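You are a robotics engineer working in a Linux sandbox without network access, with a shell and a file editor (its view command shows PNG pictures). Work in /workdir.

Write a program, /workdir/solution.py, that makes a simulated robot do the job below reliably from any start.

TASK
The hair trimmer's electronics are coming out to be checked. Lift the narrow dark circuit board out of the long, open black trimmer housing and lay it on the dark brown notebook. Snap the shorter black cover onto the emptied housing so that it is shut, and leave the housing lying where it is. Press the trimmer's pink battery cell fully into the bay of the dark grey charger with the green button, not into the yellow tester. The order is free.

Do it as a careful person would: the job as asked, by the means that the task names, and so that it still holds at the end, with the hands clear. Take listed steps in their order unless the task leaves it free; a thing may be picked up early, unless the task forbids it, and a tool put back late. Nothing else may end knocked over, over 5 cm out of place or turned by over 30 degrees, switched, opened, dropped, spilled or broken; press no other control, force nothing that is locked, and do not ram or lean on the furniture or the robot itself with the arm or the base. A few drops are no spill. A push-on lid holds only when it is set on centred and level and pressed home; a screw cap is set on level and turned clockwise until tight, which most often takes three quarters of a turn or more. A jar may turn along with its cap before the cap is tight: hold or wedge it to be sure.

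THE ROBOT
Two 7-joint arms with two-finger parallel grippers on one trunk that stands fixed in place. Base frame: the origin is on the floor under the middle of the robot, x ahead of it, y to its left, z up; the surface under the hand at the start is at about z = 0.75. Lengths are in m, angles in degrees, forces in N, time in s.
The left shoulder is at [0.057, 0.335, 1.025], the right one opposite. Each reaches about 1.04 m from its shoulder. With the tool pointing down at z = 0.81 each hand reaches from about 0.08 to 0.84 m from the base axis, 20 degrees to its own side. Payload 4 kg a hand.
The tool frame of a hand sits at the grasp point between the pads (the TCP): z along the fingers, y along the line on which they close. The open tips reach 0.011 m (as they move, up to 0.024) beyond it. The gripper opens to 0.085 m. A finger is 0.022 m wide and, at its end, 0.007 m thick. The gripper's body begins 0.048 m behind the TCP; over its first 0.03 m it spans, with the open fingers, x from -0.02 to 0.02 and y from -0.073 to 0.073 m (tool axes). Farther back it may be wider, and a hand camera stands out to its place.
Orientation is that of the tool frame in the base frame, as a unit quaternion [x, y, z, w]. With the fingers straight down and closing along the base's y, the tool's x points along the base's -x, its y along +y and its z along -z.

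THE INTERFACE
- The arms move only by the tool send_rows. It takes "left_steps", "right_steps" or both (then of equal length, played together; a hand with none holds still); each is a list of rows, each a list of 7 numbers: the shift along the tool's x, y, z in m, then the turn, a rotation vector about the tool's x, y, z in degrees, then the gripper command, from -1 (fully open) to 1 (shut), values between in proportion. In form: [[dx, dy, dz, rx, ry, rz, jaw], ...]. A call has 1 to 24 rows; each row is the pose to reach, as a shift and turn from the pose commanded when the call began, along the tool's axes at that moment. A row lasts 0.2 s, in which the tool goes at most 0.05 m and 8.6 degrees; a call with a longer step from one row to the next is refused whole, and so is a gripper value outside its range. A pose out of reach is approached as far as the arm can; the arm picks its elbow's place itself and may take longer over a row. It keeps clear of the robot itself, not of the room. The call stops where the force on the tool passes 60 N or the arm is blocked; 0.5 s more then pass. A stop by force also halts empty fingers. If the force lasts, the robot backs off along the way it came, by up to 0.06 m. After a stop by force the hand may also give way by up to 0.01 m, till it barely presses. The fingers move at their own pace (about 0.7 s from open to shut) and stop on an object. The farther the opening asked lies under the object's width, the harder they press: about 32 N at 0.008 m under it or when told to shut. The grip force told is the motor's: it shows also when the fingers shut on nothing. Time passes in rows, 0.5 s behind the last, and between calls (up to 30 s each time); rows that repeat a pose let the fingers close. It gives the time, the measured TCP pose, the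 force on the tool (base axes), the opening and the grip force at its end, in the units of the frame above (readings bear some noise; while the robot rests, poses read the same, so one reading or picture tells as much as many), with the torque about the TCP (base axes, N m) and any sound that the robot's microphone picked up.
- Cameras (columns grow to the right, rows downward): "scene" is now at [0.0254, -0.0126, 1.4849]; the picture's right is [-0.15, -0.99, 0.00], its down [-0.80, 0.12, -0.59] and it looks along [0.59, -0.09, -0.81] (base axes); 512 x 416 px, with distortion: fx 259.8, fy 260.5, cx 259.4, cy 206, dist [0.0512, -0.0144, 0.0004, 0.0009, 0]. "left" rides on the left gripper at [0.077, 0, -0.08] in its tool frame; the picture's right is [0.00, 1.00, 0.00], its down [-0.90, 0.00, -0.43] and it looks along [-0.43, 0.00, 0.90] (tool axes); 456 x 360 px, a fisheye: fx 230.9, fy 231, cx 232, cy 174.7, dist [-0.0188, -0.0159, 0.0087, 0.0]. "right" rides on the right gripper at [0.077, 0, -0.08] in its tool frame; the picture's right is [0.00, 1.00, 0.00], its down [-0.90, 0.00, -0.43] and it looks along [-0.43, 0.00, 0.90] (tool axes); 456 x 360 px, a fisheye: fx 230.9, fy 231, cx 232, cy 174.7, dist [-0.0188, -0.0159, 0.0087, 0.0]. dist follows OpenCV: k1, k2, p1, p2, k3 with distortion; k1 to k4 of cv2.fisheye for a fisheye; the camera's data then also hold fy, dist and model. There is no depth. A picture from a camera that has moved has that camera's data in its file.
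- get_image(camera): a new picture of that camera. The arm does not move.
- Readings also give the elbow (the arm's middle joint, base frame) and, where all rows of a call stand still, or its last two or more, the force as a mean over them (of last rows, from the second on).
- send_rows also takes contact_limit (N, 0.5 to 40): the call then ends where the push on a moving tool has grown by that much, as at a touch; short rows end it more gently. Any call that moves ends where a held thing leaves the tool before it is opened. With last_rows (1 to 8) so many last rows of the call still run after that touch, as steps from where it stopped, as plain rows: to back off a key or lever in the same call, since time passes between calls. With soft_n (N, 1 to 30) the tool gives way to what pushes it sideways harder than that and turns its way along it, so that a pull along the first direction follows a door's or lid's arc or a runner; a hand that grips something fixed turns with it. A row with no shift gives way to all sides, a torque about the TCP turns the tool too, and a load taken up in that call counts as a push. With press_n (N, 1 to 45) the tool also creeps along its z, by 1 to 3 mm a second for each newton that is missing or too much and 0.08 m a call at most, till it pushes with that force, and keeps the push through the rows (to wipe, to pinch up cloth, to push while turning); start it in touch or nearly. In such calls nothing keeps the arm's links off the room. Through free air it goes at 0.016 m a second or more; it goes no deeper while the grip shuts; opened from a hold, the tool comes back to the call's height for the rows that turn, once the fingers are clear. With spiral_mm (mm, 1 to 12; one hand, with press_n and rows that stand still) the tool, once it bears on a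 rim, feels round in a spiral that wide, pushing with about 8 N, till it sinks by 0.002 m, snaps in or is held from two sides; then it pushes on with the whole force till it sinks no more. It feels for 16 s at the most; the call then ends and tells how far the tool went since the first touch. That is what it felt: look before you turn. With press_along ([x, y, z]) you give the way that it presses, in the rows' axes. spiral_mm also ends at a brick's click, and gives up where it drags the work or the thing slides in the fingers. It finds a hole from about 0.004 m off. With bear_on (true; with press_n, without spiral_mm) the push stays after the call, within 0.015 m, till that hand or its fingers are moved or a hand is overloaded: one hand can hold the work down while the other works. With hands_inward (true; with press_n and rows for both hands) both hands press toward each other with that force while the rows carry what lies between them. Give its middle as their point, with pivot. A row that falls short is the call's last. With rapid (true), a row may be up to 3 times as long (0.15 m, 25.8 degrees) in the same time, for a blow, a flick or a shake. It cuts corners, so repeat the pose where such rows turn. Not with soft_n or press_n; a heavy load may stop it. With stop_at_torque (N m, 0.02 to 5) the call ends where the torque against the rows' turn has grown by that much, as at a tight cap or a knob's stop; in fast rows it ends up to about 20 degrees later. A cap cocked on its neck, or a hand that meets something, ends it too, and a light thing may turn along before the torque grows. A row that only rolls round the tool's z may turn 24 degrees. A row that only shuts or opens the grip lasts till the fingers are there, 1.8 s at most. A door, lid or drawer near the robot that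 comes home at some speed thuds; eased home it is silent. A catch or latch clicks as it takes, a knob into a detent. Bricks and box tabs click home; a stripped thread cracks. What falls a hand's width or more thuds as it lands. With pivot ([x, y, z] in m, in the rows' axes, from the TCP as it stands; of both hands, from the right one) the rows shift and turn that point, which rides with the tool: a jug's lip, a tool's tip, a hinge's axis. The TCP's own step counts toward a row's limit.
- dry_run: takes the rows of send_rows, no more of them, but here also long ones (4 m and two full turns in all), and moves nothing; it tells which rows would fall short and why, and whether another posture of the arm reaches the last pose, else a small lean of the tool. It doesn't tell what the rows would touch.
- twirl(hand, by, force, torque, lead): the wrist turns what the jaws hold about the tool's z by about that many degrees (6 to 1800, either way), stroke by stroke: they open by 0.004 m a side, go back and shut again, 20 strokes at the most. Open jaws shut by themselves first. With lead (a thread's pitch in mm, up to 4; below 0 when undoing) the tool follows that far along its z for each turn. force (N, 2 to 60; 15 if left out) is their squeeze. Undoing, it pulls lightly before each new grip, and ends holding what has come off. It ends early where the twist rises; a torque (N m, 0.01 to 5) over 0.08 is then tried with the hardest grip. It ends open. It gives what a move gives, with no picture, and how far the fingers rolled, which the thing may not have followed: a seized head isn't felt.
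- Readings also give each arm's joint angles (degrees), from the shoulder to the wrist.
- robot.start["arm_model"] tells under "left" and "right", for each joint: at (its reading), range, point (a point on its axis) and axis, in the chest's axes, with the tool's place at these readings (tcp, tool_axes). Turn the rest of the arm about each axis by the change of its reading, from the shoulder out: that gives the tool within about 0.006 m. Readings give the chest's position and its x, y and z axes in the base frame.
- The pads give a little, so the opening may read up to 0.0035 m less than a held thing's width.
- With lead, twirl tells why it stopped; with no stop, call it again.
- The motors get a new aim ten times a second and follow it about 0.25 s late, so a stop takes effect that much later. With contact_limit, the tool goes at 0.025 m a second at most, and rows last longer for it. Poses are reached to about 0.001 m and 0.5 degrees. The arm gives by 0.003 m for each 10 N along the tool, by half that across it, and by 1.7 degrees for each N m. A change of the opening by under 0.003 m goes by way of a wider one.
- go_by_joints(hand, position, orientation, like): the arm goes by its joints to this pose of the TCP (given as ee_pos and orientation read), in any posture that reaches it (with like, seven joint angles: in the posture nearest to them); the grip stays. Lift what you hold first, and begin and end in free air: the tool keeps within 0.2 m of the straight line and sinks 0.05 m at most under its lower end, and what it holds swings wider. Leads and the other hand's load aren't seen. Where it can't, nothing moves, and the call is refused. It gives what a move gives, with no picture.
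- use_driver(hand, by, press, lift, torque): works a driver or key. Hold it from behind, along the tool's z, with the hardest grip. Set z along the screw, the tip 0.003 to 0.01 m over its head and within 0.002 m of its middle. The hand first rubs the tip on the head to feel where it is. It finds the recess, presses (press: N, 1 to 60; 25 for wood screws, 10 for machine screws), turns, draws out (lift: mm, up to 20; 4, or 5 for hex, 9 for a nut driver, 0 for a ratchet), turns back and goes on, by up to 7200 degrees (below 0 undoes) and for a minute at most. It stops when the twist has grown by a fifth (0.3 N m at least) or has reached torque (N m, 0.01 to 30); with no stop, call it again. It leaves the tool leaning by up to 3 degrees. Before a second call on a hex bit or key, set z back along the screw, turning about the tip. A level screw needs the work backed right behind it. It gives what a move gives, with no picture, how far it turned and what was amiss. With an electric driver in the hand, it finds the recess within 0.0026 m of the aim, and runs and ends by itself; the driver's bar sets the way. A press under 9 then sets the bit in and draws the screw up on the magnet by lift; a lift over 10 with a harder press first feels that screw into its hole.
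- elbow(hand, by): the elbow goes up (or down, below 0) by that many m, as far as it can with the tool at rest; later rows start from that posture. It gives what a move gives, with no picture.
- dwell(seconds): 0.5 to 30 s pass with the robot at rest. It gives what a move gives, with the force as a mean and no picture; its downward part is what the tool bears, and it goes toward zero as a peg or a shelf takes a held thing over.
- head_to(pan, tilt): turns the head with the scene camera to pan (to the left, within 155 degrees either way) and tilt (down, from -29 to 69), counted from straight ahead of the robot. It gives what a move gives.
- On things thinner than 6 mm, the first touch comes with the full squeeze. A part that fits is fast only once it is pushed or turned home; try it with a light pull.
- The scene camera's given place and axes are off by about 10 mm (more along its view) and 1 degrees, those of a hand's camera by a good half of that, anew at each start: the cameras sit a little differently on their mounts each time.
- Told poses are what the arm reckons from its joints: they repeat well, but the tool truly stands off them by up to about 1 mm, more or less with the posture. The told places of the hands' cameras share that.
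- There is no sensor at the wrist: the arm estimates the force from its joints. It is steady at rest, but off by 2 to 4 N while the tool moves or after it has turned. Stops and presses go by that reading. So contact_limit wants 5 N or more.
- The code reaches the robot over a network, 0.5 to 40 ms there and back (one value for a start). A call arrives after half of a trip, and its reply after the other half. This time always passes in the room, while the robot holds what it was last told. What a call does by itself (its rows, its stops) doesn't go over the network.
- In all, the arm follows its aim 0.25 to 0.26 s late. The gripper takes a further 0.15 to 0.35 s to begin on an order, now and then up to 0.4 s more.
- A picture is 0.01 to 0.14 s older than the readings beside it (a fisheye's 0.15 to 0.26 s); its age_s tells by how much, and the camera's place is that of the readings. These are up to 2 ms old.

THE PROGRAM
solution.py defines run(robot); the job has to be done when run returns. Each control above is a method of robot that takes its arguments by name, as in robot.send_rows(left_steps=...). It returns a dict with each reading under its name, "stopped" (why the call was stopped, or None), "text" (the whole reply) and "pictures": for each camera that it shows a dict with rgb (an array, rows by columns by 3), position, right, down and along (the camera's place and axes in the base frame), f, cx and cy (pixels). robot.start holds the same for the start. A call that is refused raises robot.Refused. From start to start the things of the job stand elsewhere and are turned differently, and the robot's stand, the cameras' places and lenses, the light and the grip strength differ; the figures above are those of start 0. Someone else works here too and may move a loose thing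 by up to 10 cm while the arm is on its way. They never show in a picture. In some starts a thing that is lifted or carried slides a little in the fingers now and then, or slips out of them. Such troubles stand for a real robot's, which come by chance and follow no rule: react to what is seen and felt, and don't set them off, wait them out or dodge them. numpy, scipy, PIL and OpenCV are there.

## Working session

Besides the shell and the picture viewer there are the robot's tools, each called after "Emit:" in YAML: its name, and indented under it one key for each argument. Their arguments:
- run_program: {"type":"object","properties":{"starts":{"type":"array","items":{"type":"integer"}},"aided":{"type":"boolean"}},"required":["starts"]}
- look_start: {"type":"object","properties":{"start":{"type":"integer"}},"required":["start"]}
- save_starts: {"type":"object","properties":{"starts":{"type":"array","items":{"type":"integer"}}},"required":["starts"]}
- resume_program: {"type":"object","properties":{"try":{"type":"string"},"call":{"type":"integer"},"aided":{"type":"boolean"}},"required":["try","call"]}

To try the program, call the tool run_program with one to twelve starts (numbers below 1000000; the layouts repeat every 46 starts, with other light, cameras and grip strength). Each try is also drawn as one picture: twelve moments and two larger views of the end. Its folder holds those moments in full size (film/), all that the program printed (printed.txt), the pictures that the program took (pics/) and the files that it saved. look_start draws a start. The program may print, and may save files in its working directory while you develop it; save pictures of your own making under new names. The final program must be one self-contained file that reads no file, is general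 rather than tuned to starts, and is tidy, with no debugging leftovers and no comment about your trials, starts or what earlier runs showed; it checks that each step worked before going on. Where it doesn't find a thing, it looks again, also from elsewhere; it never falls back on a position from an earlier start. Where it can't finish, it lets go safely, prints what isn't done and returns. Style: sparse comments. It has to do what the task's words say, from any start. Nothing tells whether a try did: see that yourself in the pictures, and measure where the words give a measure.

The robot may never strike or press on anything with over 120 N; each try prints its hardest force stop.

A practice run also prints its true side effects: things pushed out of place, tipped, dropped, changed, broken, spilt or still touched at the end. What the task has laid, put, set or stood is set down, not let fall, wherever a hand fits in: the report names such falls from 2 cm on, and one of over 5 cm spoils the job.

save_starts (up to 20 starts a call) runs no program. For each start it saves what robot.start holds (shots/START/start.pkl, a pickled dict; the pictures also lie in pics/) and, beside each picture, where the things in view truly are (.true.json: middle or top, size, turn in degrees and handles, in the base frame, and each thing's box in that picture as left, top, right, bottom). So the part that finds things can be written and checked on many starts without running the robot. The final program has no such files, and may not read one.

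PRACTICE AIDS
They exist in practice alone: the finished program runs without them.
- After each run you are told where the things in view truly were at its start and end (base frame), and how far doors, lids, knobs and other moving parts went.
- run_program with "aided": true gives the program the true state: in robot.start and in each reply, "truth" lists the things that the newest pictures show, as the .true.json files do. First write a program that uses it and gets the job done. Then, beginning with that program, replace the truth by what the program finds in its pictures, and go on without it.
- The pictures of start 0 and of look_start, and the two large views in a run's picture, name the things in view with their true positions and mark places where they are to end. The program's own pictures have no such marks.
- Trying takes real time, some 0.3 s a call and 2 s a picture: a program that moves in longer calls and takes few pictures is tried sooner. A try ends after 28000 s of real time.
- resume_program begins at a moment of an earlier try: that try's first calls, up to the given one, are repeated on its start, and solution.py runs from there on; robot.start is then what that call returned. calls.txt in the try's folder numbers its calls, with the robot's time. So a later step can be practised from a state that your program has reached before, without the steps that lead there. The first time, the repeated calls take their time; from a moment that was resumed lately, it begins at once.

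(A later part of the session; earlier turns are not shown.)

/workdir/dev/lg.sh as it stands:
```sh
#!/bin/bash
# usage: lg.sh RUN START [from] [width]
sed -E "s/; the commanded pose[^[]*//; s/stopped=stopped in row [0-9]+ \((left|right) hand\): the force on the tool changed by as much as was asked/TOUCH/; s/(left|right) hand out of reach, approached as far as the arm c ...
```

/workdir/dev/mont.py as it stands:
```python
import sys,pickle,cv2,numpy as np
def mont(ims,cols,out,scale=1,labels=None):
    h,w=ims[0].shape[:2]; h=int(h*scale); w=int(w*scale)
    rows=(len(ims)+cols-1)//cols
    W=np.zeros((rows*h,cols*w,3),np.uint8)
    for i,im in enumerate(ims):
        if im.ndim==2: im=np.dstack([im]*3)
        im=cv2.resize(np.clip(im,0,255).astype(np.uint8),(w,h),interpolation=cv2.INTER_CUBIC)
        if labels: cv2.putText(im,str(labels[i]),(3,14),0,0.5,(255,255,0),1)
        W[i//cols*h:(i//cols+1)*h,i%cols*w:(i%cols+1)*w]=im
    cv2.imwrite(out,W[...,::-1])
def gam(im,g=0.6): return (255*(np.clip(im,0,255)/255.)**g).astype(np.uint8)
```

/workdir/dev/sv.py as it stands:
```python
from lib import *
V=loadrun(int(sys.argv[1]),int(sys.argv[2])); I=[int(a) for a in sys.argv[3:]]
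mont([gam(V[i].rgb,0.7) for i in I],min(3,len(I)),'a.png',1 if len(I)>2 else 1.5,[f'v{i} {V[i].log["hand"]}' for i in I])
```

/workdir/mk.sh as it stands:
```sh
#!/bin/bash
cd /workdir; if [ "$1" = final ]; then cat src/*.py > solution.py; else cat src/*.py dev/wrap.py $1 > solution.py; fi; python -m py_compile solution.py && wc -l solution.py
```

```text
truly, parts that move: contact cleaner nozzle slides from 0 (shut) to 3 (open) mm: -0 at the start, -0 to -0 on the way, -0 at the end; notebook cover turns from 0 (shut) to 178 (open) degrees: -0 at the start, -0 to -0 on the way, -0 at the end; trimmer power button slides from 0 (shut) to 1 (open) mm: -0 at the start, -0 to -0 on the way, -0 at the end; motor spring clip slides from -1 (shut) to 1 (open) mm: -0.6 at the start, -0.6 to -0.6 on the way, -0.6 at the end; circuit board spring contact slides from -1 (shut) to 2 (open) mm: -0.6 at the start, -0.6 to -0.6 on the way, -0.6 at the end; soldering iron button slides from 0 (shut) to 1 (open) mm: -0 at the start, -0 to -0 on the way, -0 at the end; charger button slides from 0 (shut) to 1 (open) mm: -0 at the start, -0 to -0 on the way, -0 at the end; cell tester spring contact slides from -1 (shut) to 2 (open) mm: -0.6 at the start, -0.6 to -0.6 on the way, -0.6 at the end
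All three steps are done.

start 1025: the program ran to its end; ended at 721 s after 438 calls; force stops 0; side effects: cell pink on the floor; picture: runs/050_start1025/film.png
truly, at the start (base frame, m): circuit board middle [0.42, 0.072, 0.76], turned 90.0 degrees; dark notebook middle [0.395, -0.324, 0.755], turned -91.0 degrees; trimmer housing middle [0.42, 0.051, 0.757], turned 90.0 degrees; battery cell middle [0.38, 0.363, 0.757], turned -46.0 degrees; cell charger bay top [0.642, 0.421, 0.774], turned 56.0 degrees; cell charger plug middle [0.625, 0.527, 0.806], turned 0.0 degrees; cell charger cord middle [0.603, 0.432, 0.757]; cell charger middle [0.656, 0.412, 0.768], turned 56.0 degrees; contact cleaner nozzle middle [0.634, -0.316, 0.964], slid to -0.0 (shut 0.0, open 0.003); circuit board spring contact middle [0.417, 0.053, 0.759], slid to -0.0006 (shut -0.001, open 0.002); flux brush middle [0.568, -0.053, 0.754], turned -92.0 degrees; flux tin lid middle [0.634, -0.048, 0.768], turned 90.0 degrees; computer mouse middle [0.635, -0.15, 0.772], turned 174.0 degrees; flux tin middle [0.634, -0.048, 0.761], turned 90.0 degrees; stubby screwdriver middle [0.568, -0.21, 0.766], turned 95.0 degrees; trimmer cover middle [0.37, 0.201, 0.758], turned 90.0 degrees
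truly, at the end (base frame, m): circuit board middle [0.393, -0.327, 0.77], turned 57.0 degrees; dark notebook middle [0.395, -0.324, 0.755], turned -91.0 degrees; trimmer housing middle [0.42, 0.05, 0.757], turned 91.0 degrees; cell charger bay top [0.642, 0.421, 0.774], turned 56.0 degrees; contact cleaner nozzle middle [0.634, -0.316, 0.964], slid to -0.0 (shut 0.0, open 0.003); notebook cover middle [0.395, -0.324, 0.761], turned to -0.0 degrees (shut 0.0, open 178.0); contact cleaner can middle [0.634, -0.308, 0.853], turned 90.0 degrees; stiff cleaning brush middle [0.572, -0.482, 0.754], turned 93.0 degrees; cell charger cord middle [0.603, 0.432, 0.757]; cell charger plug middle [0.625, 0.527, 0.806], turned 0.0 degrees; stubby screwdriver middle [0.568, -0.21, 0.766], turned 95.0 degrees; charger button middle [0.649, 0.38, 0.775], slid to -0.0 (shut 0.0, open 0.001); cell charger middle [0.656, 0.412, 0.768], turned 56.0 degrees; clear tape roll middle [0.632, -0.248, 0.762], turned 90.0 degrees; trimmer cover middle [0.42, 0.073, 0.768], turned 91.0 degrees; thermal pad blister pack middle [0.67, -0.385, 0.756], turned 78.0 degrees
truly, parts that move: contact cleaner nozzle slides from 0 (shut) to 3 (open) mm: -0 at the start, -0 to -0 on the way, -0 at the end; circuit board spring contact slides from -1 (shut) to 2 (open) mm: -0.6 at the start, -0.6 to -0.6 on the way, -0.6 at the end; notebook cover turns from 0 (shut) to 178 (open) degrees: -0 at the start, -0 to -0 on the way, -0 at the end; trimmer power button slides from 0 (shut) to 1 (open) mm: -0 at the start, -0 to -0 on the way, -0 at the end; motor spring clip slides from -1 (shut) to 1 (open) mm: -0.6 at the start, -0.6 to -0.6 on the way, -0.6 at the end; soldering iron button slides from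 0 (shut) to 1 (open) mm: -0 at the start, -0 to -0 on the way, -0 at the end; charger button slides from 0 (shut) to 1 (open) mm: -0 at the start, -0 to -0 on the way, -0 at the end; cell tester spring contact slides from -1 (shut) to 2 (open) mm: -0.6 at the start, -0.6 to -0.6 on the way, -0.6 at the end
Setback: the cell slipped out of the fingers.
Setback: the cell is not to be seen.
Setback: the cell is not to be seen.
Setback: the cell is not to be seen.
Setback: the cell is not to be seen.
Setback: the cell is not to be seen.
Not done: the cell is not in the charger.

start 1026: the program ran to its end; ended at 456 s after 297 calls; force stops 0; side effects: none; picture: runs/050_start1026/film.png
truly, at the start (base frame, m): circuit board middle [0.37, 0.022, 0.76], turned 90.0 degrees; dark notebook middle [0.41, -0.404, 0.755], turned 106.0 degrees; trimmer housing middle [0.37, 0.001, 0.757], turned 90.0 degrees; battery cell middle [0.317, 0.273, 0.757], turned -136.0 degrees; cell charger bay top [0.592, 0.356, 0.779], turned 117.0 degrees; flux tin lid middle [0.584, -0.098, 0.768], turned 90.0 degrees; flux tin middle [0.584, -0.098, 0.761], turned 90.0 degrees; flux brush middle [0.518, -0.103, 0.754], turned -92.0 degrees; cordless soldering iron middle [0.654, -0.05, 0.784], turned 90.0 degrees; computer mouse middle [0.585, -0.2, 0.772], turned 174.0 degrees; brass wool pot middle [0.584, -0.018, 0.766], turned 90.0 degrees; contact cleaner nozzle middle [0.584, -0.366, 0.964], slid to -0.0 (shut 0.0, open 0.003); soldering iron stand middle [0.654, -0.078, 0.77], turned 90.0 degrees; stubby screwdriver middle [0.518, -0.26, 0.766], turned 95.0 degrees; contact cleaner can middle [0.584, -0.358, 0.853], turned 90.0 degrees; charger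 button middle [0.631, 0.343, 0.78], slid to -0.0 (shut 0.0, open 0.001)
truly, at the end (base frame, m): circuit board middle [0.407, -0.406, 0.77], turned 43.0 degrees; dark notebook middle [0.41, -0.404, 0.755], turned 106.0 degrees; trimmer housing middle [0.371, 0.001, 0.757], turned 92.0 degrees; battery cell middle [0.596, 0.357, 0.787], turned 119.0 degrees; cell charger bay top [0.595, 0.356, 0.78], turned 119.0 degrees; contact cleaner nozzle middle [0.584, -0.366, 0.964], slid to -0.0 (shut 0.0, open 0.003); notebook cover middle [0.41, -0.404, 0.761], turned to -0.0 degrees (shut 0.0, open 178.0); contact cleaner can middle [0.584, -0.358, 0.853], turned 90.0 degrees; cell charger plug middle [0.575, 0.477, 0.806], turned 0.0 degrees; stubby screwdriver middle [0.518, -0.26, 0.766], turned 95.0 degrees; cell charger cord middle [0.58, 0.388, 0.759]; stiff cleaning brush middle [0.522, -0.532, 0.754], turned 93.0 degrees; clear tape roll middle [0.582, -0.298, 0.762], turned 90.0 degrees; cell charger middle [0.609, 0.364, 0.773], turned 119.0 degrees; thermal pad blister pack middle [0.62, -0.435, 0.756], turned 78.0 degrees; computer mouse middle [0.585, -0.2, 0.772], turned 174.0 degrees
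truly, parts that move: contact cleaner nozzle slides from 0 (shut) to 3 (open) mm: -0 at the start, -0 to -0 on the way, -0 at the end; charger button slides from 0 (shut) to 1 (open) mm: -0 at the start, -0 to -0 on the way, -0 at the end; notebook cover turns from 0 (shut) to 178 (open) degrees: -0 at the start, -0 to -0 on the way, -0 at the end; trimmer power button slides from 0 (shut) to 1 (open) mm: -0 at the start, -0 to -0 on the way, -0 at the end; circuit board spring contact slides from -1 (shut) to 2 (open) mm: -0.6 at the start, -0.6 to -0.6 on the way, -0.6 at the end; motor spring clip slides from -1 (shut) to 1 (open) mm: -0.6 at the start, -0.6 to -0.6 on the way, -0.6 at the end; soldering iron button slides from 0 (shut) to 1 (open) mm: -0 at the start, -0 to -0 on the way, -0 at the end; cell tester spring contact slides from -1 (shut) to 2 (open) mm: -0.6 at the start, -0.6 to -0.6 on the way, -0.6 at the end
All three steps are done.

start 1027: the program ran to its end; ended at 434 s after 284 calls; force stops 0; side effects: none; picture: runs/050_start1027/film.png
truly, at the start (base frame, m): circuit board middle [0.37, 0.022, 0.76], turned 90.0 degrees; dark notebook middle [0.356, -0.155, 0.755], turned 93.0 degrees; trimmer housing middle [0.37, 0.001, 0.757], turned 90.0 degrees; battery cell middle [0.314, -0.031, 0.757], turned -39.0 degrees; cell charger bay top [0.573, 0.225, 0.774], turned -148.0 degrees; cell charger middle [0.563, 0.239, 0.768], turned -148.0 degrees; contact cleaner nozzle middle [0.584, -0.366, 0.964], slid to -0.0 (shut 0.0, open 0.003); flux brush middle [0.518, -0.103, 0.754], turned -92.0 degrees; notebook cover middle [0.356, -0.155, 0.761], turned to -0.0 degrees (shut 0.0, open 178.0); flux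 tin lid middle [0.584, -0.098, 0.768], turned 90.0 degrees; cell charger cord middle [0.598, 0.371, 0.757]; flux tin middle [0.584, -0.098, 0.761], turned 90.0 degrees; circuit board spring contact middle [0.367, 0.003, 0.759], slid to -0.0006 (shut -0.001, open 0.002); trimmer cover middle [0.32, 0.151, 0.758], turned 90.0 degrees; computer mouse middle [0.585, -0.2, 0.772], turned 174.0 degrees; brass wool pot middle [0.584, -0.018, 0.766], turned 90.0 degrees
truly, at the end (base frame, m): circuit board middle [0.357, -0.16, 0.77], turned 86.0 degrees; dark notebook middle [0.356, -0.154, 0.755], turned 93.0 degrees; trimmer housing middle [0.371, 0.0, 0.757], turned 92.0 degrees; battery cell middle [0.574, 0.225, 0.781], turned -147.0 degrees; cell charger bay top [0.574, 0.225, 0.774], turned -147.0 degrees; contact cleaner nozzle middle [0.584, -0.366, 0.964], slid to -0.0 (shut 0.0, open 0.003); contact cleaner can middle [0.584, -0.358, 0.853], turned 90.0 degrees; cell charger plug middle [0.575, 0.477, 0.806], turned 0.0 degrees; stubby screwdriver middle [0.518, -0.26, 0.766], turned 95.0 degrees; notebook cover middle [0.356, -0.154, 0.761], turned to -0.0 degrees (shut 0.0, open 178.0); stiff cleaning brush middle [0.522, -0.532, 0.754], turned 93.0 degrees; clear tape roll middle [0.582, -0.298, 0.762], turned 90.0 degrees; cell charger cord middle [0.598, 0.372, 0.757]; cell charger middle [0.565, 0.239, 0.768], turned -147.0 degrees; thermal pad blister pack middle [0.62, -0.435, 0.756], turned 78.0 degrees; computer mouse middle [0.585, -0.2, 0.772], turned 174.0 degrees
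truly, parts that move: contact cleaner nozzle slides from 0 (shut) to 3 (open) mm: -0 at the start, -0 to -0 on the way, -0 at the end; notebook cover turns from 0 (shut) to 178 (open) degrees: -0 at the start, -0 to -0 on the way, -0 at the end; circuit board spring contact slides from -1 (shut) to 2 (open) mm: -0.6 at the start, -0.6 to -0.6 on the way, -0.6 at the end; trimmer power button slides from 0 (shut) to 1 (open) mm: -0 at the start, -0 to -0 on the way, -0 at the end; motor spring clip slides from -1 (shut) to 1 (open) mm: -0.6 at the start, -0.6 to -0.6 on the way, -0.6 at the end; soldering iron button slides from 0 (shut) to 1 (open) mm: -0 at the start, -0 to -0 on the way, -0 at the end; cell charger spring contact slides from -1 (shut) to 2 (open) mm: -0.6 at the start, -0.6 to -0.6 on the way, -0.6 at the end; cell tester spring contact slides from -1 (shut) to 2 (open) mm: -0.6 at the start, -0.6 to -0.6 on the way, -0.6 at the end
All three steps are done.

start 1028: the program ran to its end; ended at 449 s after 291 calls; force stops 0; side effects: none; picture: runs/050_start1028/film.png
truly, at the start (base frame, m): circuit board middle [0.37, 0.022, 0.76], turned 90.0 degrees; dark notebook middle [0.342, -0.371, 0.755], turned -171.0 degrees; trimmer housing middle [0.37, 0.001, 0.757], turned 90.0 degrees; battery cell middle [0.411, 0.109, 0.757], turned -177.0 degrees; cell charger bay top [0.59, 0.32, 0.774], turned -114.0 degrees; contact cleaner nozzle middle [0.584, -0.366, 0.964], slid to -0.0 (shut 0.0, open 0.003); flux tin lid middle [0.584, -0.098, 0.768], turned 90.0 degrees; computer mouse middle [0.585, -0.2, 0.772], turned 174.0 degrees; flux brush middle [0.518, -0.103, 0.754], turned -92.0 degrees; flux tin middle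 [0.584, -0.098, 0.761], turned 90.0 degrees; cordless soldering iron middle [0.654, -0.05, 0.784], turned 90.0 degrees; brass wool pot middle [0.584, -0.018, 0.766], turned 90.0 degrees; contact cleaner can middle [0.584, -0.358, 0.853], turned 90.0 degrees; stubby screwdriver middle [0.518, -0.26, 0.766], turned 95.0 degrees; soldering iron stand middle [0.654, -0.078, 0.77], turned 90.0 degrees; clear tape roll middle [0.582, -0.298, 0.762], turned 90.0 degrees
truly, at the end (base frame, m): circuit board middle [0.338, -0.374, 0.77], turned 47.0 degrees; dark notebook middle [0.342, -0.371, 0.755], turned -171.0 degrees; trimmer housing middle [0.371, 0.001, 0.757], turned 91.0 degrees; battery cell middle [0.59, 0.319, 0.781], turned -114.0 degrees; cell charger bay top [0.59, 0.32, 0.774], turned -114.0 degrees; contact cleaner nozzle middle [0.584, -0.366, 0.964], slid to -0.0 (shut 0.0, open 0.003); notebook cover middle [0.342, -0.371, 0.761], turned to -0.0 degrees (shut 0.0, open 178.0); contact cleaner can middle [0.584, -0.358, 0.853], turned 90.0 degrees; cell charger plug middle [0.575, 0.477, 0.806], turned 0.0 degrees; stubby screwdriver middle [0.518, -0.26, 0.766], turned 95.0 degrees; cell charger middle [0.574, 0.327, 0.768], turned -114.0 degrees; stiff cleaning brush middle [0.522, -0.532, 0.754], turned 93.0 degrees; clear tape roll middle [0.582, -0.298, 0.762], turned 90.0 degrees; cell charger cord middle [0.61, 0.436, 0.757]; thermal pad blister pack middle [0.62, -0.435, 0.756], turned 78.0 degrees; computer mouse middle [0.585, -0.2, 0.772], turned 174.0 degrees
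truly, parts that move: contact cleaner nozzle slides from 0 (shut) to 3 (open) mm: -0 at the start, -0 to -0 on the way, -0 at the end; cell charger spring contact slides from -1 (shut) to 2 (open) mm: -0.6 at the start, -0.6 to -0.1 on the way, -0.1 at the end; notebook cover turns from 0 (shut) to 178 (open) degrees: -0 at the start, -0 to -0 on the way, -0 at the end; charger button slides from 0 (shut) to 1 (open) mm: -0 at the start, -0 to -0 on the way, -0 at the end; trimmer power button slides from 0 (shut) to 1 (open) mm: -0 at the start, -0 to -0 on the way, -0 at the end; motor spring clip slides from -1 (shut) to 1 (open) mm: -0.6 at the start, -0.6 to -0.6 on the way, -0.6 at the end; circuit board spring contact slides from -1 (shut) to 2 (open) mm: -0.6 at the start, -0.6 to -0.6 on the way, -0.6 at the end; soldering iron button slides from 0 (shut) to 1 (open) mm: -0 at the start, -0 to -0 on the way, -0 at the end
All three steps are done.

start 1029: the program ran to its end; ended at 782 s after 466 calls; force stops 0; side effects: housing was pushed out of place; picture: runs/050_start1029/film.png
truly, at the start (base frame, m): circuit board middle [0.37, 0.022, 0.76], turned 90.0 degrees; dark notebook middle [0.314, -0.242, 0.755], turned -9.0 degrees; trimmer housing middle [0.37, 0.001, 0.757], turned 90.0 degrees; battery cell middle [0.408, 0.325, 0.757], turned -80.0 degrees; cell charger bay top [0.623, 0.367, 0.774], turned -72.0 degrees; flux tin lid middle [0.584, -0.098, 0.768], turned 90.0 degrees; cell charger plug middle [0.575, 0.477, 0.806], turned 0.0 degrees; flux tin middle [0.584, -0.098, 0.761], turned 90.0 degrees; cordless soldering iron middle [0.654, -0.05, 0.784], turned 90.0 degrees; flux brush middle [0.518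, -0.103, 0.754], turned -92.0 degrees; charger button middle [0.586, 0.386, 0.776], slid to -0.0 (shut 0.0, open 0.001); brass wool pot middle [0.584, -0.018, 0.766], turned 90.0 degrees; cell charger spring contact middle [0.616, 0.388, 0.781], slid to -0.0006 (shut -0.001, open 0.002); computer mouse middle [0.585, -0.2, 0.772], turned 174.0 degrees; contact cleaner nozzle middle [0.584, -0.366, 0.964], slid to -0.0 (shut 0.0, open 0.003); cell charger cord middle [0.551, 0.418, 0.756]
truly, at the end (base frame, m): circuit board middle [0.314, -0.245, 0.77], turned 74.0 degrees; dark notebook middle [0.315, -0.242, 0.755], turned -9.0 degrees; trimmer housing middle [0.352, 0.048, 0.757], turned -5.0 degrees; battery cell middle [0.622, 0.361, 0.781], turned -47.0 degrees; cell charger bay top [0.622, 0.361, 0.774], turned -47.0 degrees; contact cleaner nozzle middle [0.584, -0.366, 0.964], slid to -0.0 (shut 0.0, open 0.003); contact cleaner can middle [0.584, -0.358, 0.853], turned 90.0 degrees; circuit board spring contact middle [0.306, -0.262, 0.769], slid to -0.0006 (shut -0.001, open 0.002); notebook cover middle [0.315, -0.242, 0.761], turned to -0.0 degrees (shut 0.0, open 178.0); cell charger plug middle [0.575, 0.477, 0.806], turned 0.0 degrees; cell charger cord middle [0.541, 0.423, 0.757]; stubby screwdriver middle [0.518, -0.26, 0.766], turned 95.0 degrees; charger button middle [0.58, 0.363, 0.776], slid to -0.0 (shut 0.0, open 0.001); stiff cleaning brush middle [0.522, -0.532, 0.754], turned 93.0 degrees; clear tape roll middle [0.582, -0.298, 0.762], turned 90.0 degrees; cell charger middle [0.61, 0.349, 0.769], turned -47.0 degrees
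truly, parts that move: charger button slides from 0 (shut) to 1 (open) mm: -0 at the start, -0 to -0 on the way, -0 at the end; cell charger spring contact slides from -1 (shut) to 2 (open) mm: -0.6 at the start, -0.6 to 0.2 on the way, -0.1 at the end; contact cleaner nozzle slides from 0 (shut) to 3 (open) mm: -0 at the start, -0 to -0 on the way, -0 at the end; notebook cover turns from 0 (shut) to 178 (open) degrees: -0 at the start, -0 to -0 on the way, -0 at the end; trimmer power button slides from 0 (shut) to 1 (open) mm: -0 at the start, -0 to -0 on the way, -0 at the end; circuit board spring contact slides from -1 (shut) to 2 (open) mm: -0.6 at the start, -0.6 to -0.6 on the way, -0.6 at the end; motor spring clip slides from -1 (shut) to 1 (open) mm: -0.6 at the start, -0.6 to -0.6 on the way, -0.6 at the end; soldering iron button slides from 0 (shut) to 1 (open) mm: -0 at the start, -0 to -0 on the way, -0 at the end
Setback: the charger does not look the same from all sides.
Setback: the cover slipped out of the fingers.
Setback: the cover slipped out of the fingers.
Setback: the cover slipped out of the fingers.
Setback: the cover is not to be seen.
Setback: the cover is not to be seen.
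Setback: the cover is not to be seen.
Not done: the cover is not on the housing.
```

View /workdir/runs/050_start1018/film.png

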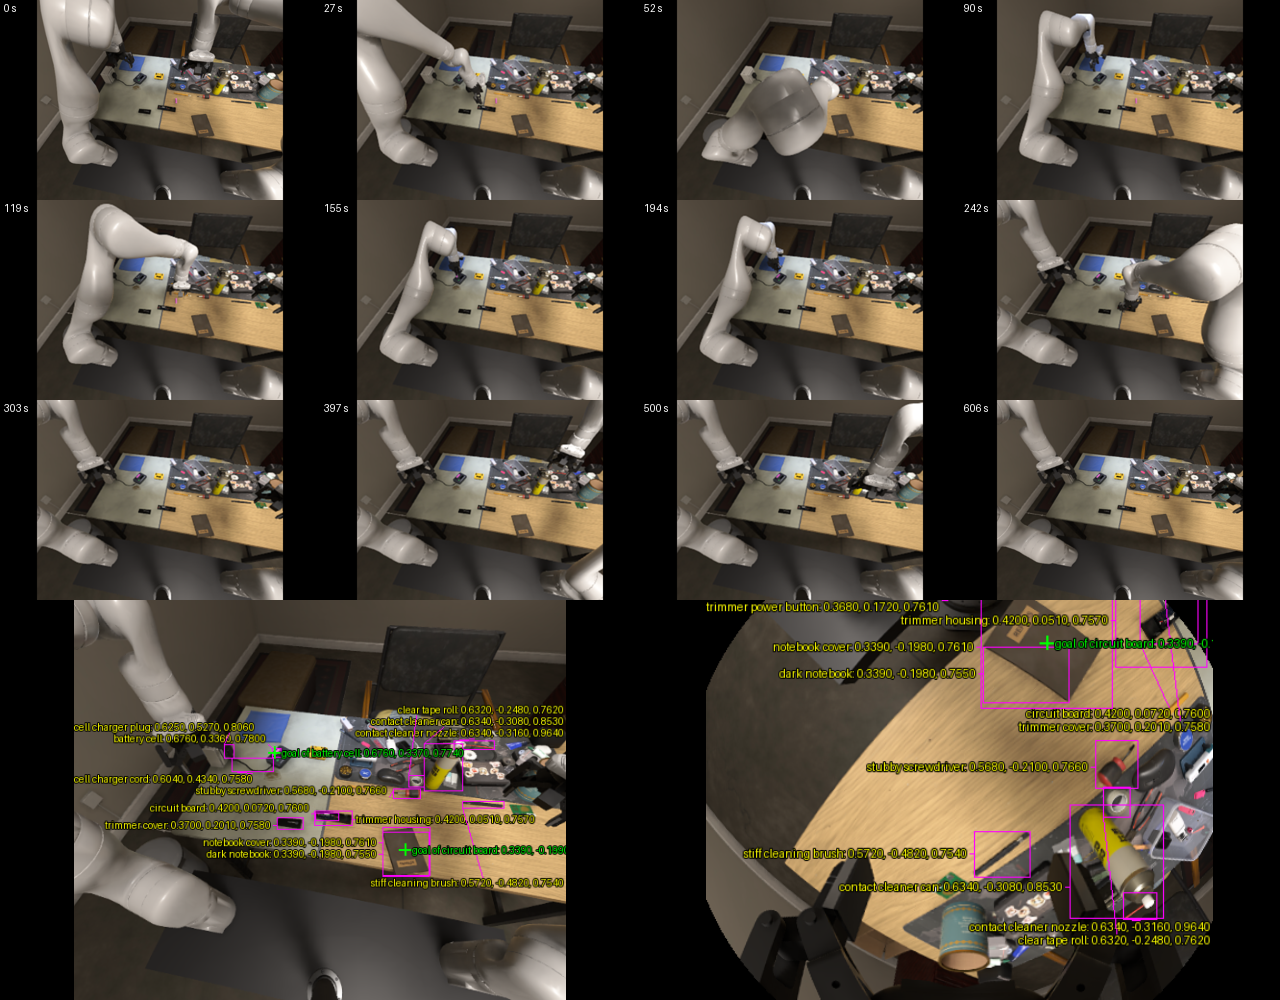

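```bash
cd /workdir && ls runs/050_start1018/pics/*.png | xargs -n1 basename | tr '\n' ' '; cat dev/lib.py; head -5 runs/050_start1018/calls.txt | cut -c1-250
```

```text
000_left.png 000_right.png 000_scene.png 007_left.png 012_left.png 015_left.png 025_left.png 031_left.png 036_left.png 041_left.png 047_left.png 052_left.png 057_left.png 062_left.png 067_left.png 072_left.png 080_left.png 087_left.png 094_left.png 104_left.png 107_left.png 131_left.png 160_left.png 165_left.png 172_right.png 175_right.png 181_right.png 187_right.png 191_right.png 195_right.png 201_right.png 206_right.png 209_right.png 212_right.png 217_right.png 220_right.png 223_right.png 227_right.png 230_right.png 236_right.png 239_right.png 242_right.png 247_right.png 250_right.png 253_right.png 256_right.png 260_right.png 266_right.png 269_right.png 272_right.png 276_right.png 280_right.png 286_right.png 289_right.png 299_right.png 302_right.png 305_right.png 309_right.png 312_right.png 316_right.png 319_right.png 322_right.png 328_right.png 331_right.png 334_right.png 338_right.png 341_right.png 345_right.png 348_right.png 351_right.png 357_right.png 360_right.png 363_right.png 367_right.png 370_right.png 373_right.png 377_right.png 380_right.png import sys,glob,pickle,json
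sys.path.insert(0,'/workdir/dev')
from mont import *
exec(compile(''.join(open(f).read() for f in sorted(glob.glob('/workdir/src/*.py'))),'sol','exec'))
def save(im,p): cv2.imwrite(p,np.ascontiguousarray(im[...,::-1]))
def mkview(pic,mount): return View(pic,mount,Pose(pic['p'],pic['R']),pic['width'])
def mount0():
    he,D,pts=pickle.load(open('/workdir/dev/cal7.pkl','rb')); m=Mount(); m.offset=Pose(he[:3],turn(he[3:6])); m.known=True; return m
def draw(fit,i=0,k=3,crop=True,mask=False):
    v=fit.views[i]; im=cv2.resize(gam(v.rgb*((0.6+0.4*v.clear[...,None]) if mask else 1),0.55),None,fx=k,fy=k,interpolation=cv2.INTER_CUBIC); t=fit.traces[i]
    if not len(t): return im
    at=v.project(fit.pose(t[:,:3])+fit.shifts[i])
    for a,f,m in zip(at,t,fit.misses[i]):
        cv2.circle(im,tuple(((a+.5)*k*4-2).astype(int)),5,(0,255,0) if abs(m)<f[8] else (255,0,0),-1,cv2.LINE_AA,2)
    if crop:
        c=((at.min(0)+at.max(0))/2*k).astype(int); h=int(np.ptp(at,axis=0).max()*k/2+15*k)
        im=np.pad(im,((h,h),(h,h),(0,0)))[max(c[1],0):max(c[1],0)+2*h,max(c[0],0):max(c[0],0)+2*h]; im=cv2.resize(im,(440,440),interpolation=cv2.INTER_AREA)
    return im
def ps(P): return f"{np.round(P.p*1000,2).tolist()} yaw {P.yaw:.2f} tilt {P.tilt:.2f}"
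class _R:
    start={h+k:v for h in('left','right') for k,v in {'_ee_pos':[0,0,0],'_orientation':[0,1,0,0],'_force':[0,0,0],'_grip_width':.085,'_joint angles':[0]*7}.items()}|{'text':''}
def things():
    j=Job(_R); return {k:v for k,v in vars(j).items() if isinstance(v,Thing)}
TN=dict(housing='trimmer housing',cover='trimmer cover',cell='battery cell',charger='cell charger',notebook='dark notebook',board='circuit board')
def loadrun(run,start=None):
    d=glob.glob(f'/workdir/runs/{run:03d}_'+('*' if start is None else f'start{start}'))[0]; L=pickle.load(open(d+'/log.pkl','rb'))
    fs=[f for f in sorted(glob.glob(d+'/pics/*.png')) if '/000_' not in f]; V=[]
    for l,f in zip(L,fs[-len(L):]):
        p=json.load(open(f[:-3]+'json')); p['rgb']=cv2.imread(f)[...,::-1]; p.setdefault('f',p.get('fx'))
        m=Mount(); m.offset=Pose(*l['off']); m.known=l['known']; v=View(p,m,Pose(*l['tool']),l['width']); v.log=l; V.append(v)
    return V
1 2.7 s send_rows
2 3.7 s send_rows
3 4.6 s send_rows
4 6.7 s send_rows
5 7.4 s send_rows
```

```bash
cd /workdir && ./mk.sh
```

```text
1231 solution.py
```

Emit:
run_program:
  starts: [1018,1025,1029]

```text
start 1018: the program ran to its end; ended at 573 s after 362 calls; force stops 0; side effects: none; picture: runs/051_start1018/film.png
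truly, at the start (base frame, m): circuit board middle [0.42, 0.072, 0.76], turned 90.0 degrees; dark notebook middle [0.339, -0.198, 0.755], turned 107.0 degrees; trimmer housing middle [0.42, 0.051, 0.757], turned 90.0 degrees; battery cell middle [0.497, -0.01, 0.757], turned 7.0 degrees; cell charger bay top [0.675, 0.336, 0.774], turned -22.0 degrees; cell charger cord middle [0.604, 0.434, 0.758]; cell charger middle [0.669, 0.32, 0.768], turned -22.0 degrees; cell charger plug middle [0.625, 0.527, 0.806], turned 0.0 degrees; contact cleaner nozzle middle [0.634, -0.316, 0.964], slid to -0.0 (shut 0.0, open 0.003); trimmer cover middle [0.37, 0.201, 0.758], turned 90.0 degrees; circuit board spring contact middle [0.417, 0.053, 0.759], slid to -0.0006 (shut -0.001, open 0.002); flux brush middle [0.568, -0.053, 0.754], turned -92.0 degrees; trimmer power button middle [0.368, 0.172, 0.761], slid to -0.0 (shut 0.0, open 0.001); flux tin lid middle [0.634, -0.048, 0.768], turned 90.0 degrees; notebook cover middle [0.339, -0.198, 0.761], turned to -0.0 degrees (shut 0.0, open 178.0); flux tin middle [0.634, -0.048, 0.761], turned 90.0 degrees
truly, at the end (base frame, m): circuit board middle [0.339, -0.201, 0.77], turned 81.0 degrees; dark notebook middle [0.339, -0.198, 0.755], turned 107.0 degrees; trimmer housing middle [0.42, 0.051, 0.757], turned 92.0 degrees; battery cell middle [0.675, 0.337, 0.781], turned -21.0 degrees; cell charger bay top [0.675, 0.338, 0.774], turned -21.0 degrees; contact cleaner nozzle middle [0.634, -0.316, 0.964], slid to -0.0 (shut 0.0, open 0.003); notebook cover middle [0.339, -0.198, 0.761], turned to -0.0 degrees (shut 0.0, open 178.0); contact cleaner can middle [0.634, -0.308, 0.853], turned 90.0 degrees; stiff cleaning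 brush middle [0.572, -0.482, 0.754], turned 93.0 degrees; cell charger cord middle [0.603, 0.434, 0.758]; cell charger plug middle [0.625, 0.527, 0.806], turned 0.0 degrees; stubby screwdriver middle [0.568, -0.21, 0.766], turned 95.0 degrees; clear tape roll middle [0.632, -0.248, 0.762], turned 90.0 degrees; trimmer cover middle [0.42, 0.073, 0.768], turned 92.0 degrees; cell charger middle [0.669, 0.322, 0.768], turned -21.0 degrees; thermal pad blister pack middle [0.67, -0.385, 0.756], turned 78.0 degrees
truly, parts that move: contact cleaner nozzle slides from 0 (shut) to 3 (open) mm: -0 at the start, -0 to -0 on the way, -0 at the end; circuit board spring contact slides from -1 (shut) to 2 (open) mm: -0.6 at the start, -0.6 to -0.6 on the way, -0.6 at the end; trimmer power button slides from 0 (shut) to 1 (open) mm: -0 at the start, -0 to -0 on the way, -0 at the end; notebook cover turns from 0 (shut) to 178 (open) degrees: -0 at the start, -0 to -0 on the way, -0 at the end; motor spring clip slides from -1 (shut) to 1 (open) mm: -0.6 at the start, -0.6 to -0.6 on the way, -0.6 at the end; charger button slides from 0 (shut) to 1 (open) mm: -0 at the start, -0 to -0 on the way, -0 at the end; soldering iron button slides from 0 (shut) to 1 (open) mm: -0 at the start, -0 to -0 on the way, -0 at the end; cell charger spring contact slides from -1 (shut) to 2 (open) mm: -0.6 at the start, -0.6 to -0.1 on the way, -0.1 at the end
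Setback: the notebook is not to be seen.
All three steps are done.

start 1025: the program ran to its end; ended at 451 s after 291 calls; force stops 0; side effects: none; picture: runs/051_start1025/film.png
truly, at the start (base frame, m): circuit board middle [0.42, 0.072, 0.76], turned 90.0 degrees; dark notebook middle [0.395, -0.324, 0.755], turned -91.0 degrees; trimmer housing middle [0.42, 0.051, 0.757], turned 90.0 degrees; battery cell middle [0.38, 0.363, 0.757], turned -46.0 degrees; cell charger bay top [0.642, 0.421, 0.774], turned 56.0 degrees; cell charger plug middle [0.625, 0.527, 0.806], turned 0.0 degrees; cell charger cord middle [0.603, 0.432, 0.757]; cell charger middle [0.656, 0.412, 0.768], turned 56.0 degrees; contact cleaner nozzle middle [0.634, -0.316, 0.964], slid to -0.0 (shut 0.0, open 0.003); circuit board spring contact middle [0.417, 0.053, 0.759], slid to -0.0006 (shut -0.001, open 0.002); flux brush middle [0.568, -0.053, 0.754], turned -92.0 degrees; flux tin lid middle [0.634, -0.048, 0.768], turned 90.0 degrees; computer mouse middle [0.635, -0.15, 0.772], turned 174.0 degrees; flux tin middle [0.634, -0.048, 0.761], turned 90.0 degrees; stubby screwdriver middle [0.568, -0.21, 0.766], turned 95.0 degrees; trimmer cover middle [0.37, 0.201, 0.758], turned 90.0 degrees
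truly, at the end (base frame, m): circuit board middle [0.395, -0.329, 0.77], turned 56.0 degrees; dark notebook middle [0.395, -0.324, 0.755], turned -91.0 degrees; trimmer housing middle [0.42, 0.05, 0.757], turned 91.0 degrees; battery cell middle [0.643, 0.421, 0.781], turned 55.0 degrees; cell charger bay top [0.642, 0.422, 0.774], turned 55.0 degrees; contact cleaner nozzle middle [0.634, -0.316, 0.964], slid to -0.0 (shut 0.0, open 0.003); notebook cover middle [0.395, -0.324, 0.761], turned to -0.0 degrees (shut 0.0, open 178.0); contact cleaner can middle [0.634, -0.308, 0.853], turned 90.0 degrees; stiff cleaning brush middle [0.572, -0.482, 0.754], turned 93.0 degrees; cell charger cord middle [0.603, 0.432, 0.757]; cell charger plug middle [0.625, 0.527, 0.806], turned 0.0 degrees; stubby screwdriver middle [0.568, -0.21, 0.766], turned 95.0 degrees; charger button middle [0.649, 0.38, 0.775], slid to -0.0 (shut 0.0, open 0.001); cell charger middle [0.656, 0.412, 0.768], turned 55.0 degrees; clear tape roll middle [0.632, -0.248, 0.762], turned 90.0 degrees; trimmer cover middle [0.42, 0.072, 0.768], turned 91.0 degrees
truly, parts that move: contact cleaner nozzle slides from 0 (shut) to 3 (open) mm: -0 at the start, -0 to -0 on the way, -0 at the end; circuit board spring contact slides from -1 (shut) to 2 (open) mm: -0.6 at the start, -0.6 to -0.6 on the way, -0.6 at the end; notebook cover turns from 0 (shut) to 178 (open) degrees: -0 at the start, -0 to -0 on the way, -0 at the end; trimmer power button slides from 0 (shut) to 1 (open) mm: -0 at the start, -0 to -0 on the way, -0 at the end; motor spring clip slides from -1 (shut) to 1 (open) mm: -0.6 at the start, -0.6 to -0.6 on the way, -0.6 at the end; soldering iron button slides from 0 (shut) to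 1 (open) mm: -0 at the start, -0 to -0 on the way, -0 at the end; charger button slides from 0 (shut) to 1 (open) mm: -0 at the start, -0 to -0 on the way, -0 at the end; cell tester spring contact slides from -1 (shut) to 2 (open) mm: -0.6 at the start, -0.6 to -0.6 on the way, -0.6 at the end
All three steps are done.

start 1029: the program ran to its end; ended at 525 s after 347 calls; force stops 0; side effects: none; picture: runs/051_start1029/film.png
truly, at the start (base frame, m): circuit board middle [0.37, 0.022, 0.76], turned 90.0 degrees; dark notebook middle [0.314, -0.242, 0.755], turned -9.0 degrees; trimmer housing middle [0.37, 0.001, 0.757], turned 90.0 degrees; battery cell middle [0.408, 0.325, 0.757], turned -80.0 degrees; cell charger bay top [0.623, 0.367, 0.774], turned -72.0 degrees; flux tin lid middle [0.584, -0.098, 0.768], turned 90.0 degrees; cell charger plug middle [0.575, 0.477, 0.806], turned 0.0 degrees; flux tin middle [0.584, -0.098, 0.761], turned 90.0 degrees; cordless soldering iron middle [0.654, -0.05, 0.784], turned 90.0 degrees; flux brush middle [0.518, -0.103, 0.754], turned -92.0 degrees; charger button middle [0.586, 0.386, 0.776], slid to -0.0 (shut 0.0, open 0.001); brass wool pot middle [0.584, -0.018, 0.766], turned 90.0 degrees; cell charger spring contact middle [0.616, 0.388, 0.781], slid to -0.0006 (shut -0.001, open 0.002); computer mouse middle [0.585, -0.2, 0.772], turned 174.0 degrees; contact cleaner nozzle middle [0.584, -0.366, 0.964], slid to -0.0 (shut 0.0, open 0.003); cell charger cord middle [0.551, 0.418, 0.756]
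truly, at the end (base frame, m): circuit board middle [0.315, -0.246, 0.77], turned 74.0 degrees; dark notebook middle [0.314, -0.242, 0.755], turned -9.0 degrees; trimmer housing middle [0.37, 0.001, 0.757], turned 90.0 degrees; battery cell middle [0.624, 0.362, 0.786], turned -46.0 degrees; cell charger bay top [0.623, 0.362, 0.774], turned -44.0 degrees; contact cleaner nozzle middle [0.584, -0.366, 0.964], slid to -0.0 (shut 0.0, open 0.003); contact cleaner can middle [0.584, -0.358, 0.853], turned 90.0 degrees; notebook cover middle [0.314, -0.242, 0.761], turned to -0.0 degrees (shut 0.0, open 178.0); cell charger plug middle [0.575, 0.477, 0.806], turned 0.0 degrees; stubby screwdriver middle [0.518, -0.26, 0.766], turned 95.0 degrees; cell charger cord middle [0.541, 0.422, 0.757]; stiff cleaning brush middle [0.522, -0.532, 0.754], turned 93.0 degrees; clear tape roll middle [0.582, -0.298, 0.762], turned 90.0 degrees; cell charger middle [0.611, 0.349, 0.769], turned -44.0 degrees; thermal pad blister pack middle [0.62, -0.435, 0.756], turned 78.0 degrees; computer mouse middle [0.585, -0.2, 0.772], turned 174.0 degrees
truly, parts that move: charger button slides from 0 (shut) to 1 (open) mm: -0 at the start, -0 to -0 on the way, -0 at the end; cell charger spring contact slides from -1 (shut) to 2 (open) mm: -0.6 at the start, -0.6 to 0.1 on the way, 0.1 at the end; contact cleaner nozzle slides from 0 (shut) to 3 (open) mm: -0 at the start, -0 to -0 on the way, -0 at the end; notebook cover turns from 0 (shut) to 178 (open) degrees: -0 at the start, -0 to -0 on the way, -0 at the end; trimmer power button slides from 0 (shut) to 1 (open) mm: -0 at the start, -0 to -0 on the way, -0 at the end; circuit board spring contact slides from -1 (shut) to 2 (open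) mm: -0.6 at the start, -0.6 to -0.6 on the way, -0.6 at the end; motor spring clip slides from -1 (shut) to 1 (open) mm: -0.6 at the start, -0.6 to -0.6 on the way, -0.6 at the end; soldering iron button slides from 0 (shut) to 1 (open) mm: -0 at the start, -0 to -0 on the way, -0 at the end
Setback: the charger does not look the same from all sides.
All three steps are done.
```

```bash
cd /workdir && dev/lg.sh 051 1029 1 330 | head -50; echo; dev/lg.sh 051 1018 1 200 | grep -n "notebook"
```

```text
[4 v-1] unwind left [-45.8, 38.6, -74.9, 83.1, 37.1, 86.2, 151.9]
[12 v1] confirm housing True from (371.9 -1.2 751.5) y90.0 t0.0 -> (371.1 -1.0 752.1) y89.7 t0.0 [1.0, 0.87, 0.68]
[38 v7] calibrate left (0.8 0.0 0.9) r[0.2, 0.4, -0.0] housing (370.7 1.6 750.9) y90.4 t0.0 m[0.91, 0.8, 0.85, 0.95, 0.9, 0.9] sh0.62 sw-0.13
[49 v10] confirm charger True from (606.6 361.2 779.1) y-72.0 t1.3 -> (607.2 361.9 776.3) y-72.0 t0.6 [0.95, 0.58, 0.38]
[57 v12]    settle charger (607.5 361.8 776.4) y-71.9 t1.1 m[0.93, 0.97] sh0.14
[61 v13] confirm cell True from (408.8 324.8 760.7) y99.8 t0.1 -> (408.3 325.0 759.1) y100.0 t0.0 [1.0, 1.0, 0.43]
[73 v15]    settle cell (408.5 324.9 758.5) y99.7 t0.1 m[1.0, 1.0] sh0.10
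[78 v16]    settle cell (408.6 324.9 758.7) y-80.3 t0.2 m[1.0, 1.0, 0.97] sh0.15
[82 v16] pick cell w0.0137 j [-11.0, 32.0, -16.0, 123.0, 18.0, 28.0, 61.0]
[86 v17]    grip cell (0.5 -0.4 21.0) r[-0.0, 0.3, -179.9] m0.70 w0.0137
[86 v17]    settle charger (607.6 361.8 776.5) y-72.0 t1.2 m[0.93, 0.97, 0.89] sh0.14
[89 v18]    grip cell (0.2 -0.8 21.0) r[0.0, 0.3, -179.9] m0.92 w0.0137
[89 v18]    settle charger (607.6 361.9 776.4) y-71.9 t1.2 m[0.93, 0.97, 0.89, 0.86] sh0.19
[105 v18] press short 4.0 heard ''  816.8:1 814.8:-0 813.7:0 813.6:4 813.2:5 809.3:-0 808.9:3 808.5:5 808.4:6 808.3:8 808.2:11 808.2:14 808.2:16 808.1:17 808.1:21
[109 v19] settle FAILED the charger does not look the same from all sides
Setback: the charger does not look the same from all sides.
[110 v19] unwind left [-12.0, 47.9, -15.9, 75.2, 13.8, 60.0, 66.0]
[114 v20] confirm charger True from (607.6 361.9 776.4) y-71.9 t1.2 -> (606.2 348.1 776.6) y-48.5 t1.2 [0.9, 0.52, 0.41]
[122 v22]    settle charger (606.6 348.2 776.5) y-48.6 t0.8 m[0.94, 0.93] sh0.19
[126 v23] confirm cell True from (625.2 366.8 787.5) y-71.9 t0.9 -> (627.0 368.9 782.4) y-76.1 t0.8 [0.9, 0.61, 0.61]
[137 v25]    settle cell (626.3 368.9 781.6) y-79.3 t0.8 m[0.78, 0.82] sh0.17
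[143 v26]    settle cell (626.3 368.8 781.8) y-79.3 t0.8 m[0.78, 0.83, 0.8] sh0.23
[147 v26] pick cell w0.014 j [-14.0, 50.0, -18.0, 76.0, 16.0, 58.0, 72.0]
[150 v27]    grip cell (-0.3 0.0 20.6) r[-0.4, 0.0, 179.7] m0.07 w0.014
[153 v28]    grip cell (-0.3 0.0 20.6) r[-0.4, 0.0, 179.7] m0.11 w0.014
[153 v28]    settle charger (611.5 350.2 776.4) y-44.6 t1.0 m[0.93, 0.94] sh0.08
[170 v28] press short 0.0 heard ''  814.3:-2 812.9:-1 810.8:0 809.7:-0 808.7:-1 806.6:-1 805.4:-0 804.2:1 804.1:3 804.1:5 804.0:9 804.0:10 803.9:12 803.9:14 803.8:17
[174 v29]    settle charger (612.1 350.1 776.3) y-44.5 t0.8 m[0.95] sh0.00
[188 v29] press short 5.5 heard ''  820.8:-1 820.6:1 820.2:4 819.9:5 819.8:6 819.8:8 819.7:11 819.6:14 819.6:16 819.6:18
[198 v31]    settle charger (612.0 349.8 776.0) y-44.4 t0.6 m[0.98, 0.98] sh0.32
[198 v31]    settle cell (623.4 363.3 780.4) y-45.1 t0.6 m[0.7, 0.71] sh0.15
   misfit cell 1.4 2.5 (-1.3 0.8 -2.4) r[0.0, -0.1, -0.8]
[200 v31] unwind right [-28.6, 0.7, -18.9, 105.2, 0.1, 74.0, 146.3]
[204 v32] confirm housing True from (370.7 1.6 750.9) y90.4 t0.0 -> (369.5 6.0 750.7) y89.8 t0.0 [1.0, 1.0, 0.89]
[230 v38] calibrate right (-4.8 -1.2 0.7) r[-0.4, -0.0, -0.5] housing (370.9 1.2 750.1) y90.8 t0.0 m[0.81, 0.9, 0.79, 0.97, 0.76, 0.97] sh0.37 sw-0.11
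[234 v39] confirm notebook True from (315.7 -240.3 749.7) y170.7 t0.0 -> (315.7 -242.6 750.6) y171.2 t0.0 [1.0, 1.0, 0.62]
[238 v40] confirm board True from (370.5 25.7 752.1) y90.8 t0.0 -> (370.3 25.3 752.0) y90.6 t0.4 [0.88, 0.88, 0.3]
[250 v42]    settle board (370.3 25.4 751.9) y90.8 t0.6 m[0.96, 0.9] sh0.08
[255 v43]    settle board (370.4 25.7 752.0) y90.8 t0.1 m[0.95, 0.9, 0.74] sh0.45
[259 v43] pick board w0.0479 j [37.0, 41.0, -18.0, 100.0, 18.0, 42.0, 116.0]
[263 v44]    grip board (-1.9 0.2 31.6) r[-0.6, 0.1, 90.6] m0.96 w0.0479
[263 v44]    settle notebook (315.6 -241.9 751.1) y171.2 t0.1 m[1.0, 1.0] sh0.62
[264 v44]    right TOUCH[] at (315.3 -242.5 794.8) y-15.3 t0.1 j [9.0, 26.0, -12.0, 138.0, 19.0, 18.0, 127.0]
[266 v44] lay_down goal (313.7 -241.8 793.6) y-15.9 t0.4
[270 v45] confirm notebook True from (315.6 -241.9 751.1) y171.2 t0.1 -> (315.7 -242.5 750.5) y171.2 t0.0 [1.0, 1.0, 1.0]
[273 v46] confirm board True from (317.2 -242.9 763.2) y75.3 t0.6 -> (316.7 -242.1 761.2) y74.3 t2.0 [0.92, 0.91, 0.32]
[275 v46] unwind left [-35.5, 1.0, -26.2, 104.8, 0.5, 74.4, 145.7]
[279 v47] confirm housing True from (370.9 1.2 750.1) y90.8 t0.0 -> (370.6 1.4 750.7) y90.1 t0.0 [0.97, 0.97, 0.89]
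[290 v49]    settle housing (370.4 1.2 750.5) y90.5 t0.0 m[0.71, 0.9] sh0.22
[295 v50] confirm cover True from (321.0 151.1 755.0) y90.0 t4.9 -> (320.9 150.8 755.6) y90.2 t4.6 [1.25, 1.25, 0.46]

23:[182 v30] confirm notebook False from (346.8 -200.1 749.7) y108.1 t0.0 ->  [0.73, 0.73, 0.29]
24:Setback: the notebook is not to be seen.
26:[209 v38] confirm notebook True from (346.8 -200.1 749.7) y108.1 t0.0 -> (338.5 -197.6 750.6) y107.3 t0.1 [0.81, 0.81, 0.27]
32:[239 v43]    settle notebook (338.6 -197.3 751.1) y107.3 t0.1 m[0.92, 0.84] sh0.34
35:[252 v46] confirm notebook False from (338.6 -197.3 751.1) y107.3 t0.1 ->  [0.65, 0.65, 0.65]
36:[280 v55] confirm notebook False from (337.8 -199.8 749.8) y107.3 t0.1 ->  [0.73, 0.73, 0.73]
37:[283 v56] confirm notebook True from (338.6 -197.3 751.1) y107.3 t0.1 -> (339.1 -198.0 750.4) y107.3 t0.0 [0.61, 0.61, 0.61]
```

```bash
cd /workdir/dev && python sv.py 51 1029 16 17 18 19 20 25 27 28 29 30 31
```

```text
(no output)
```

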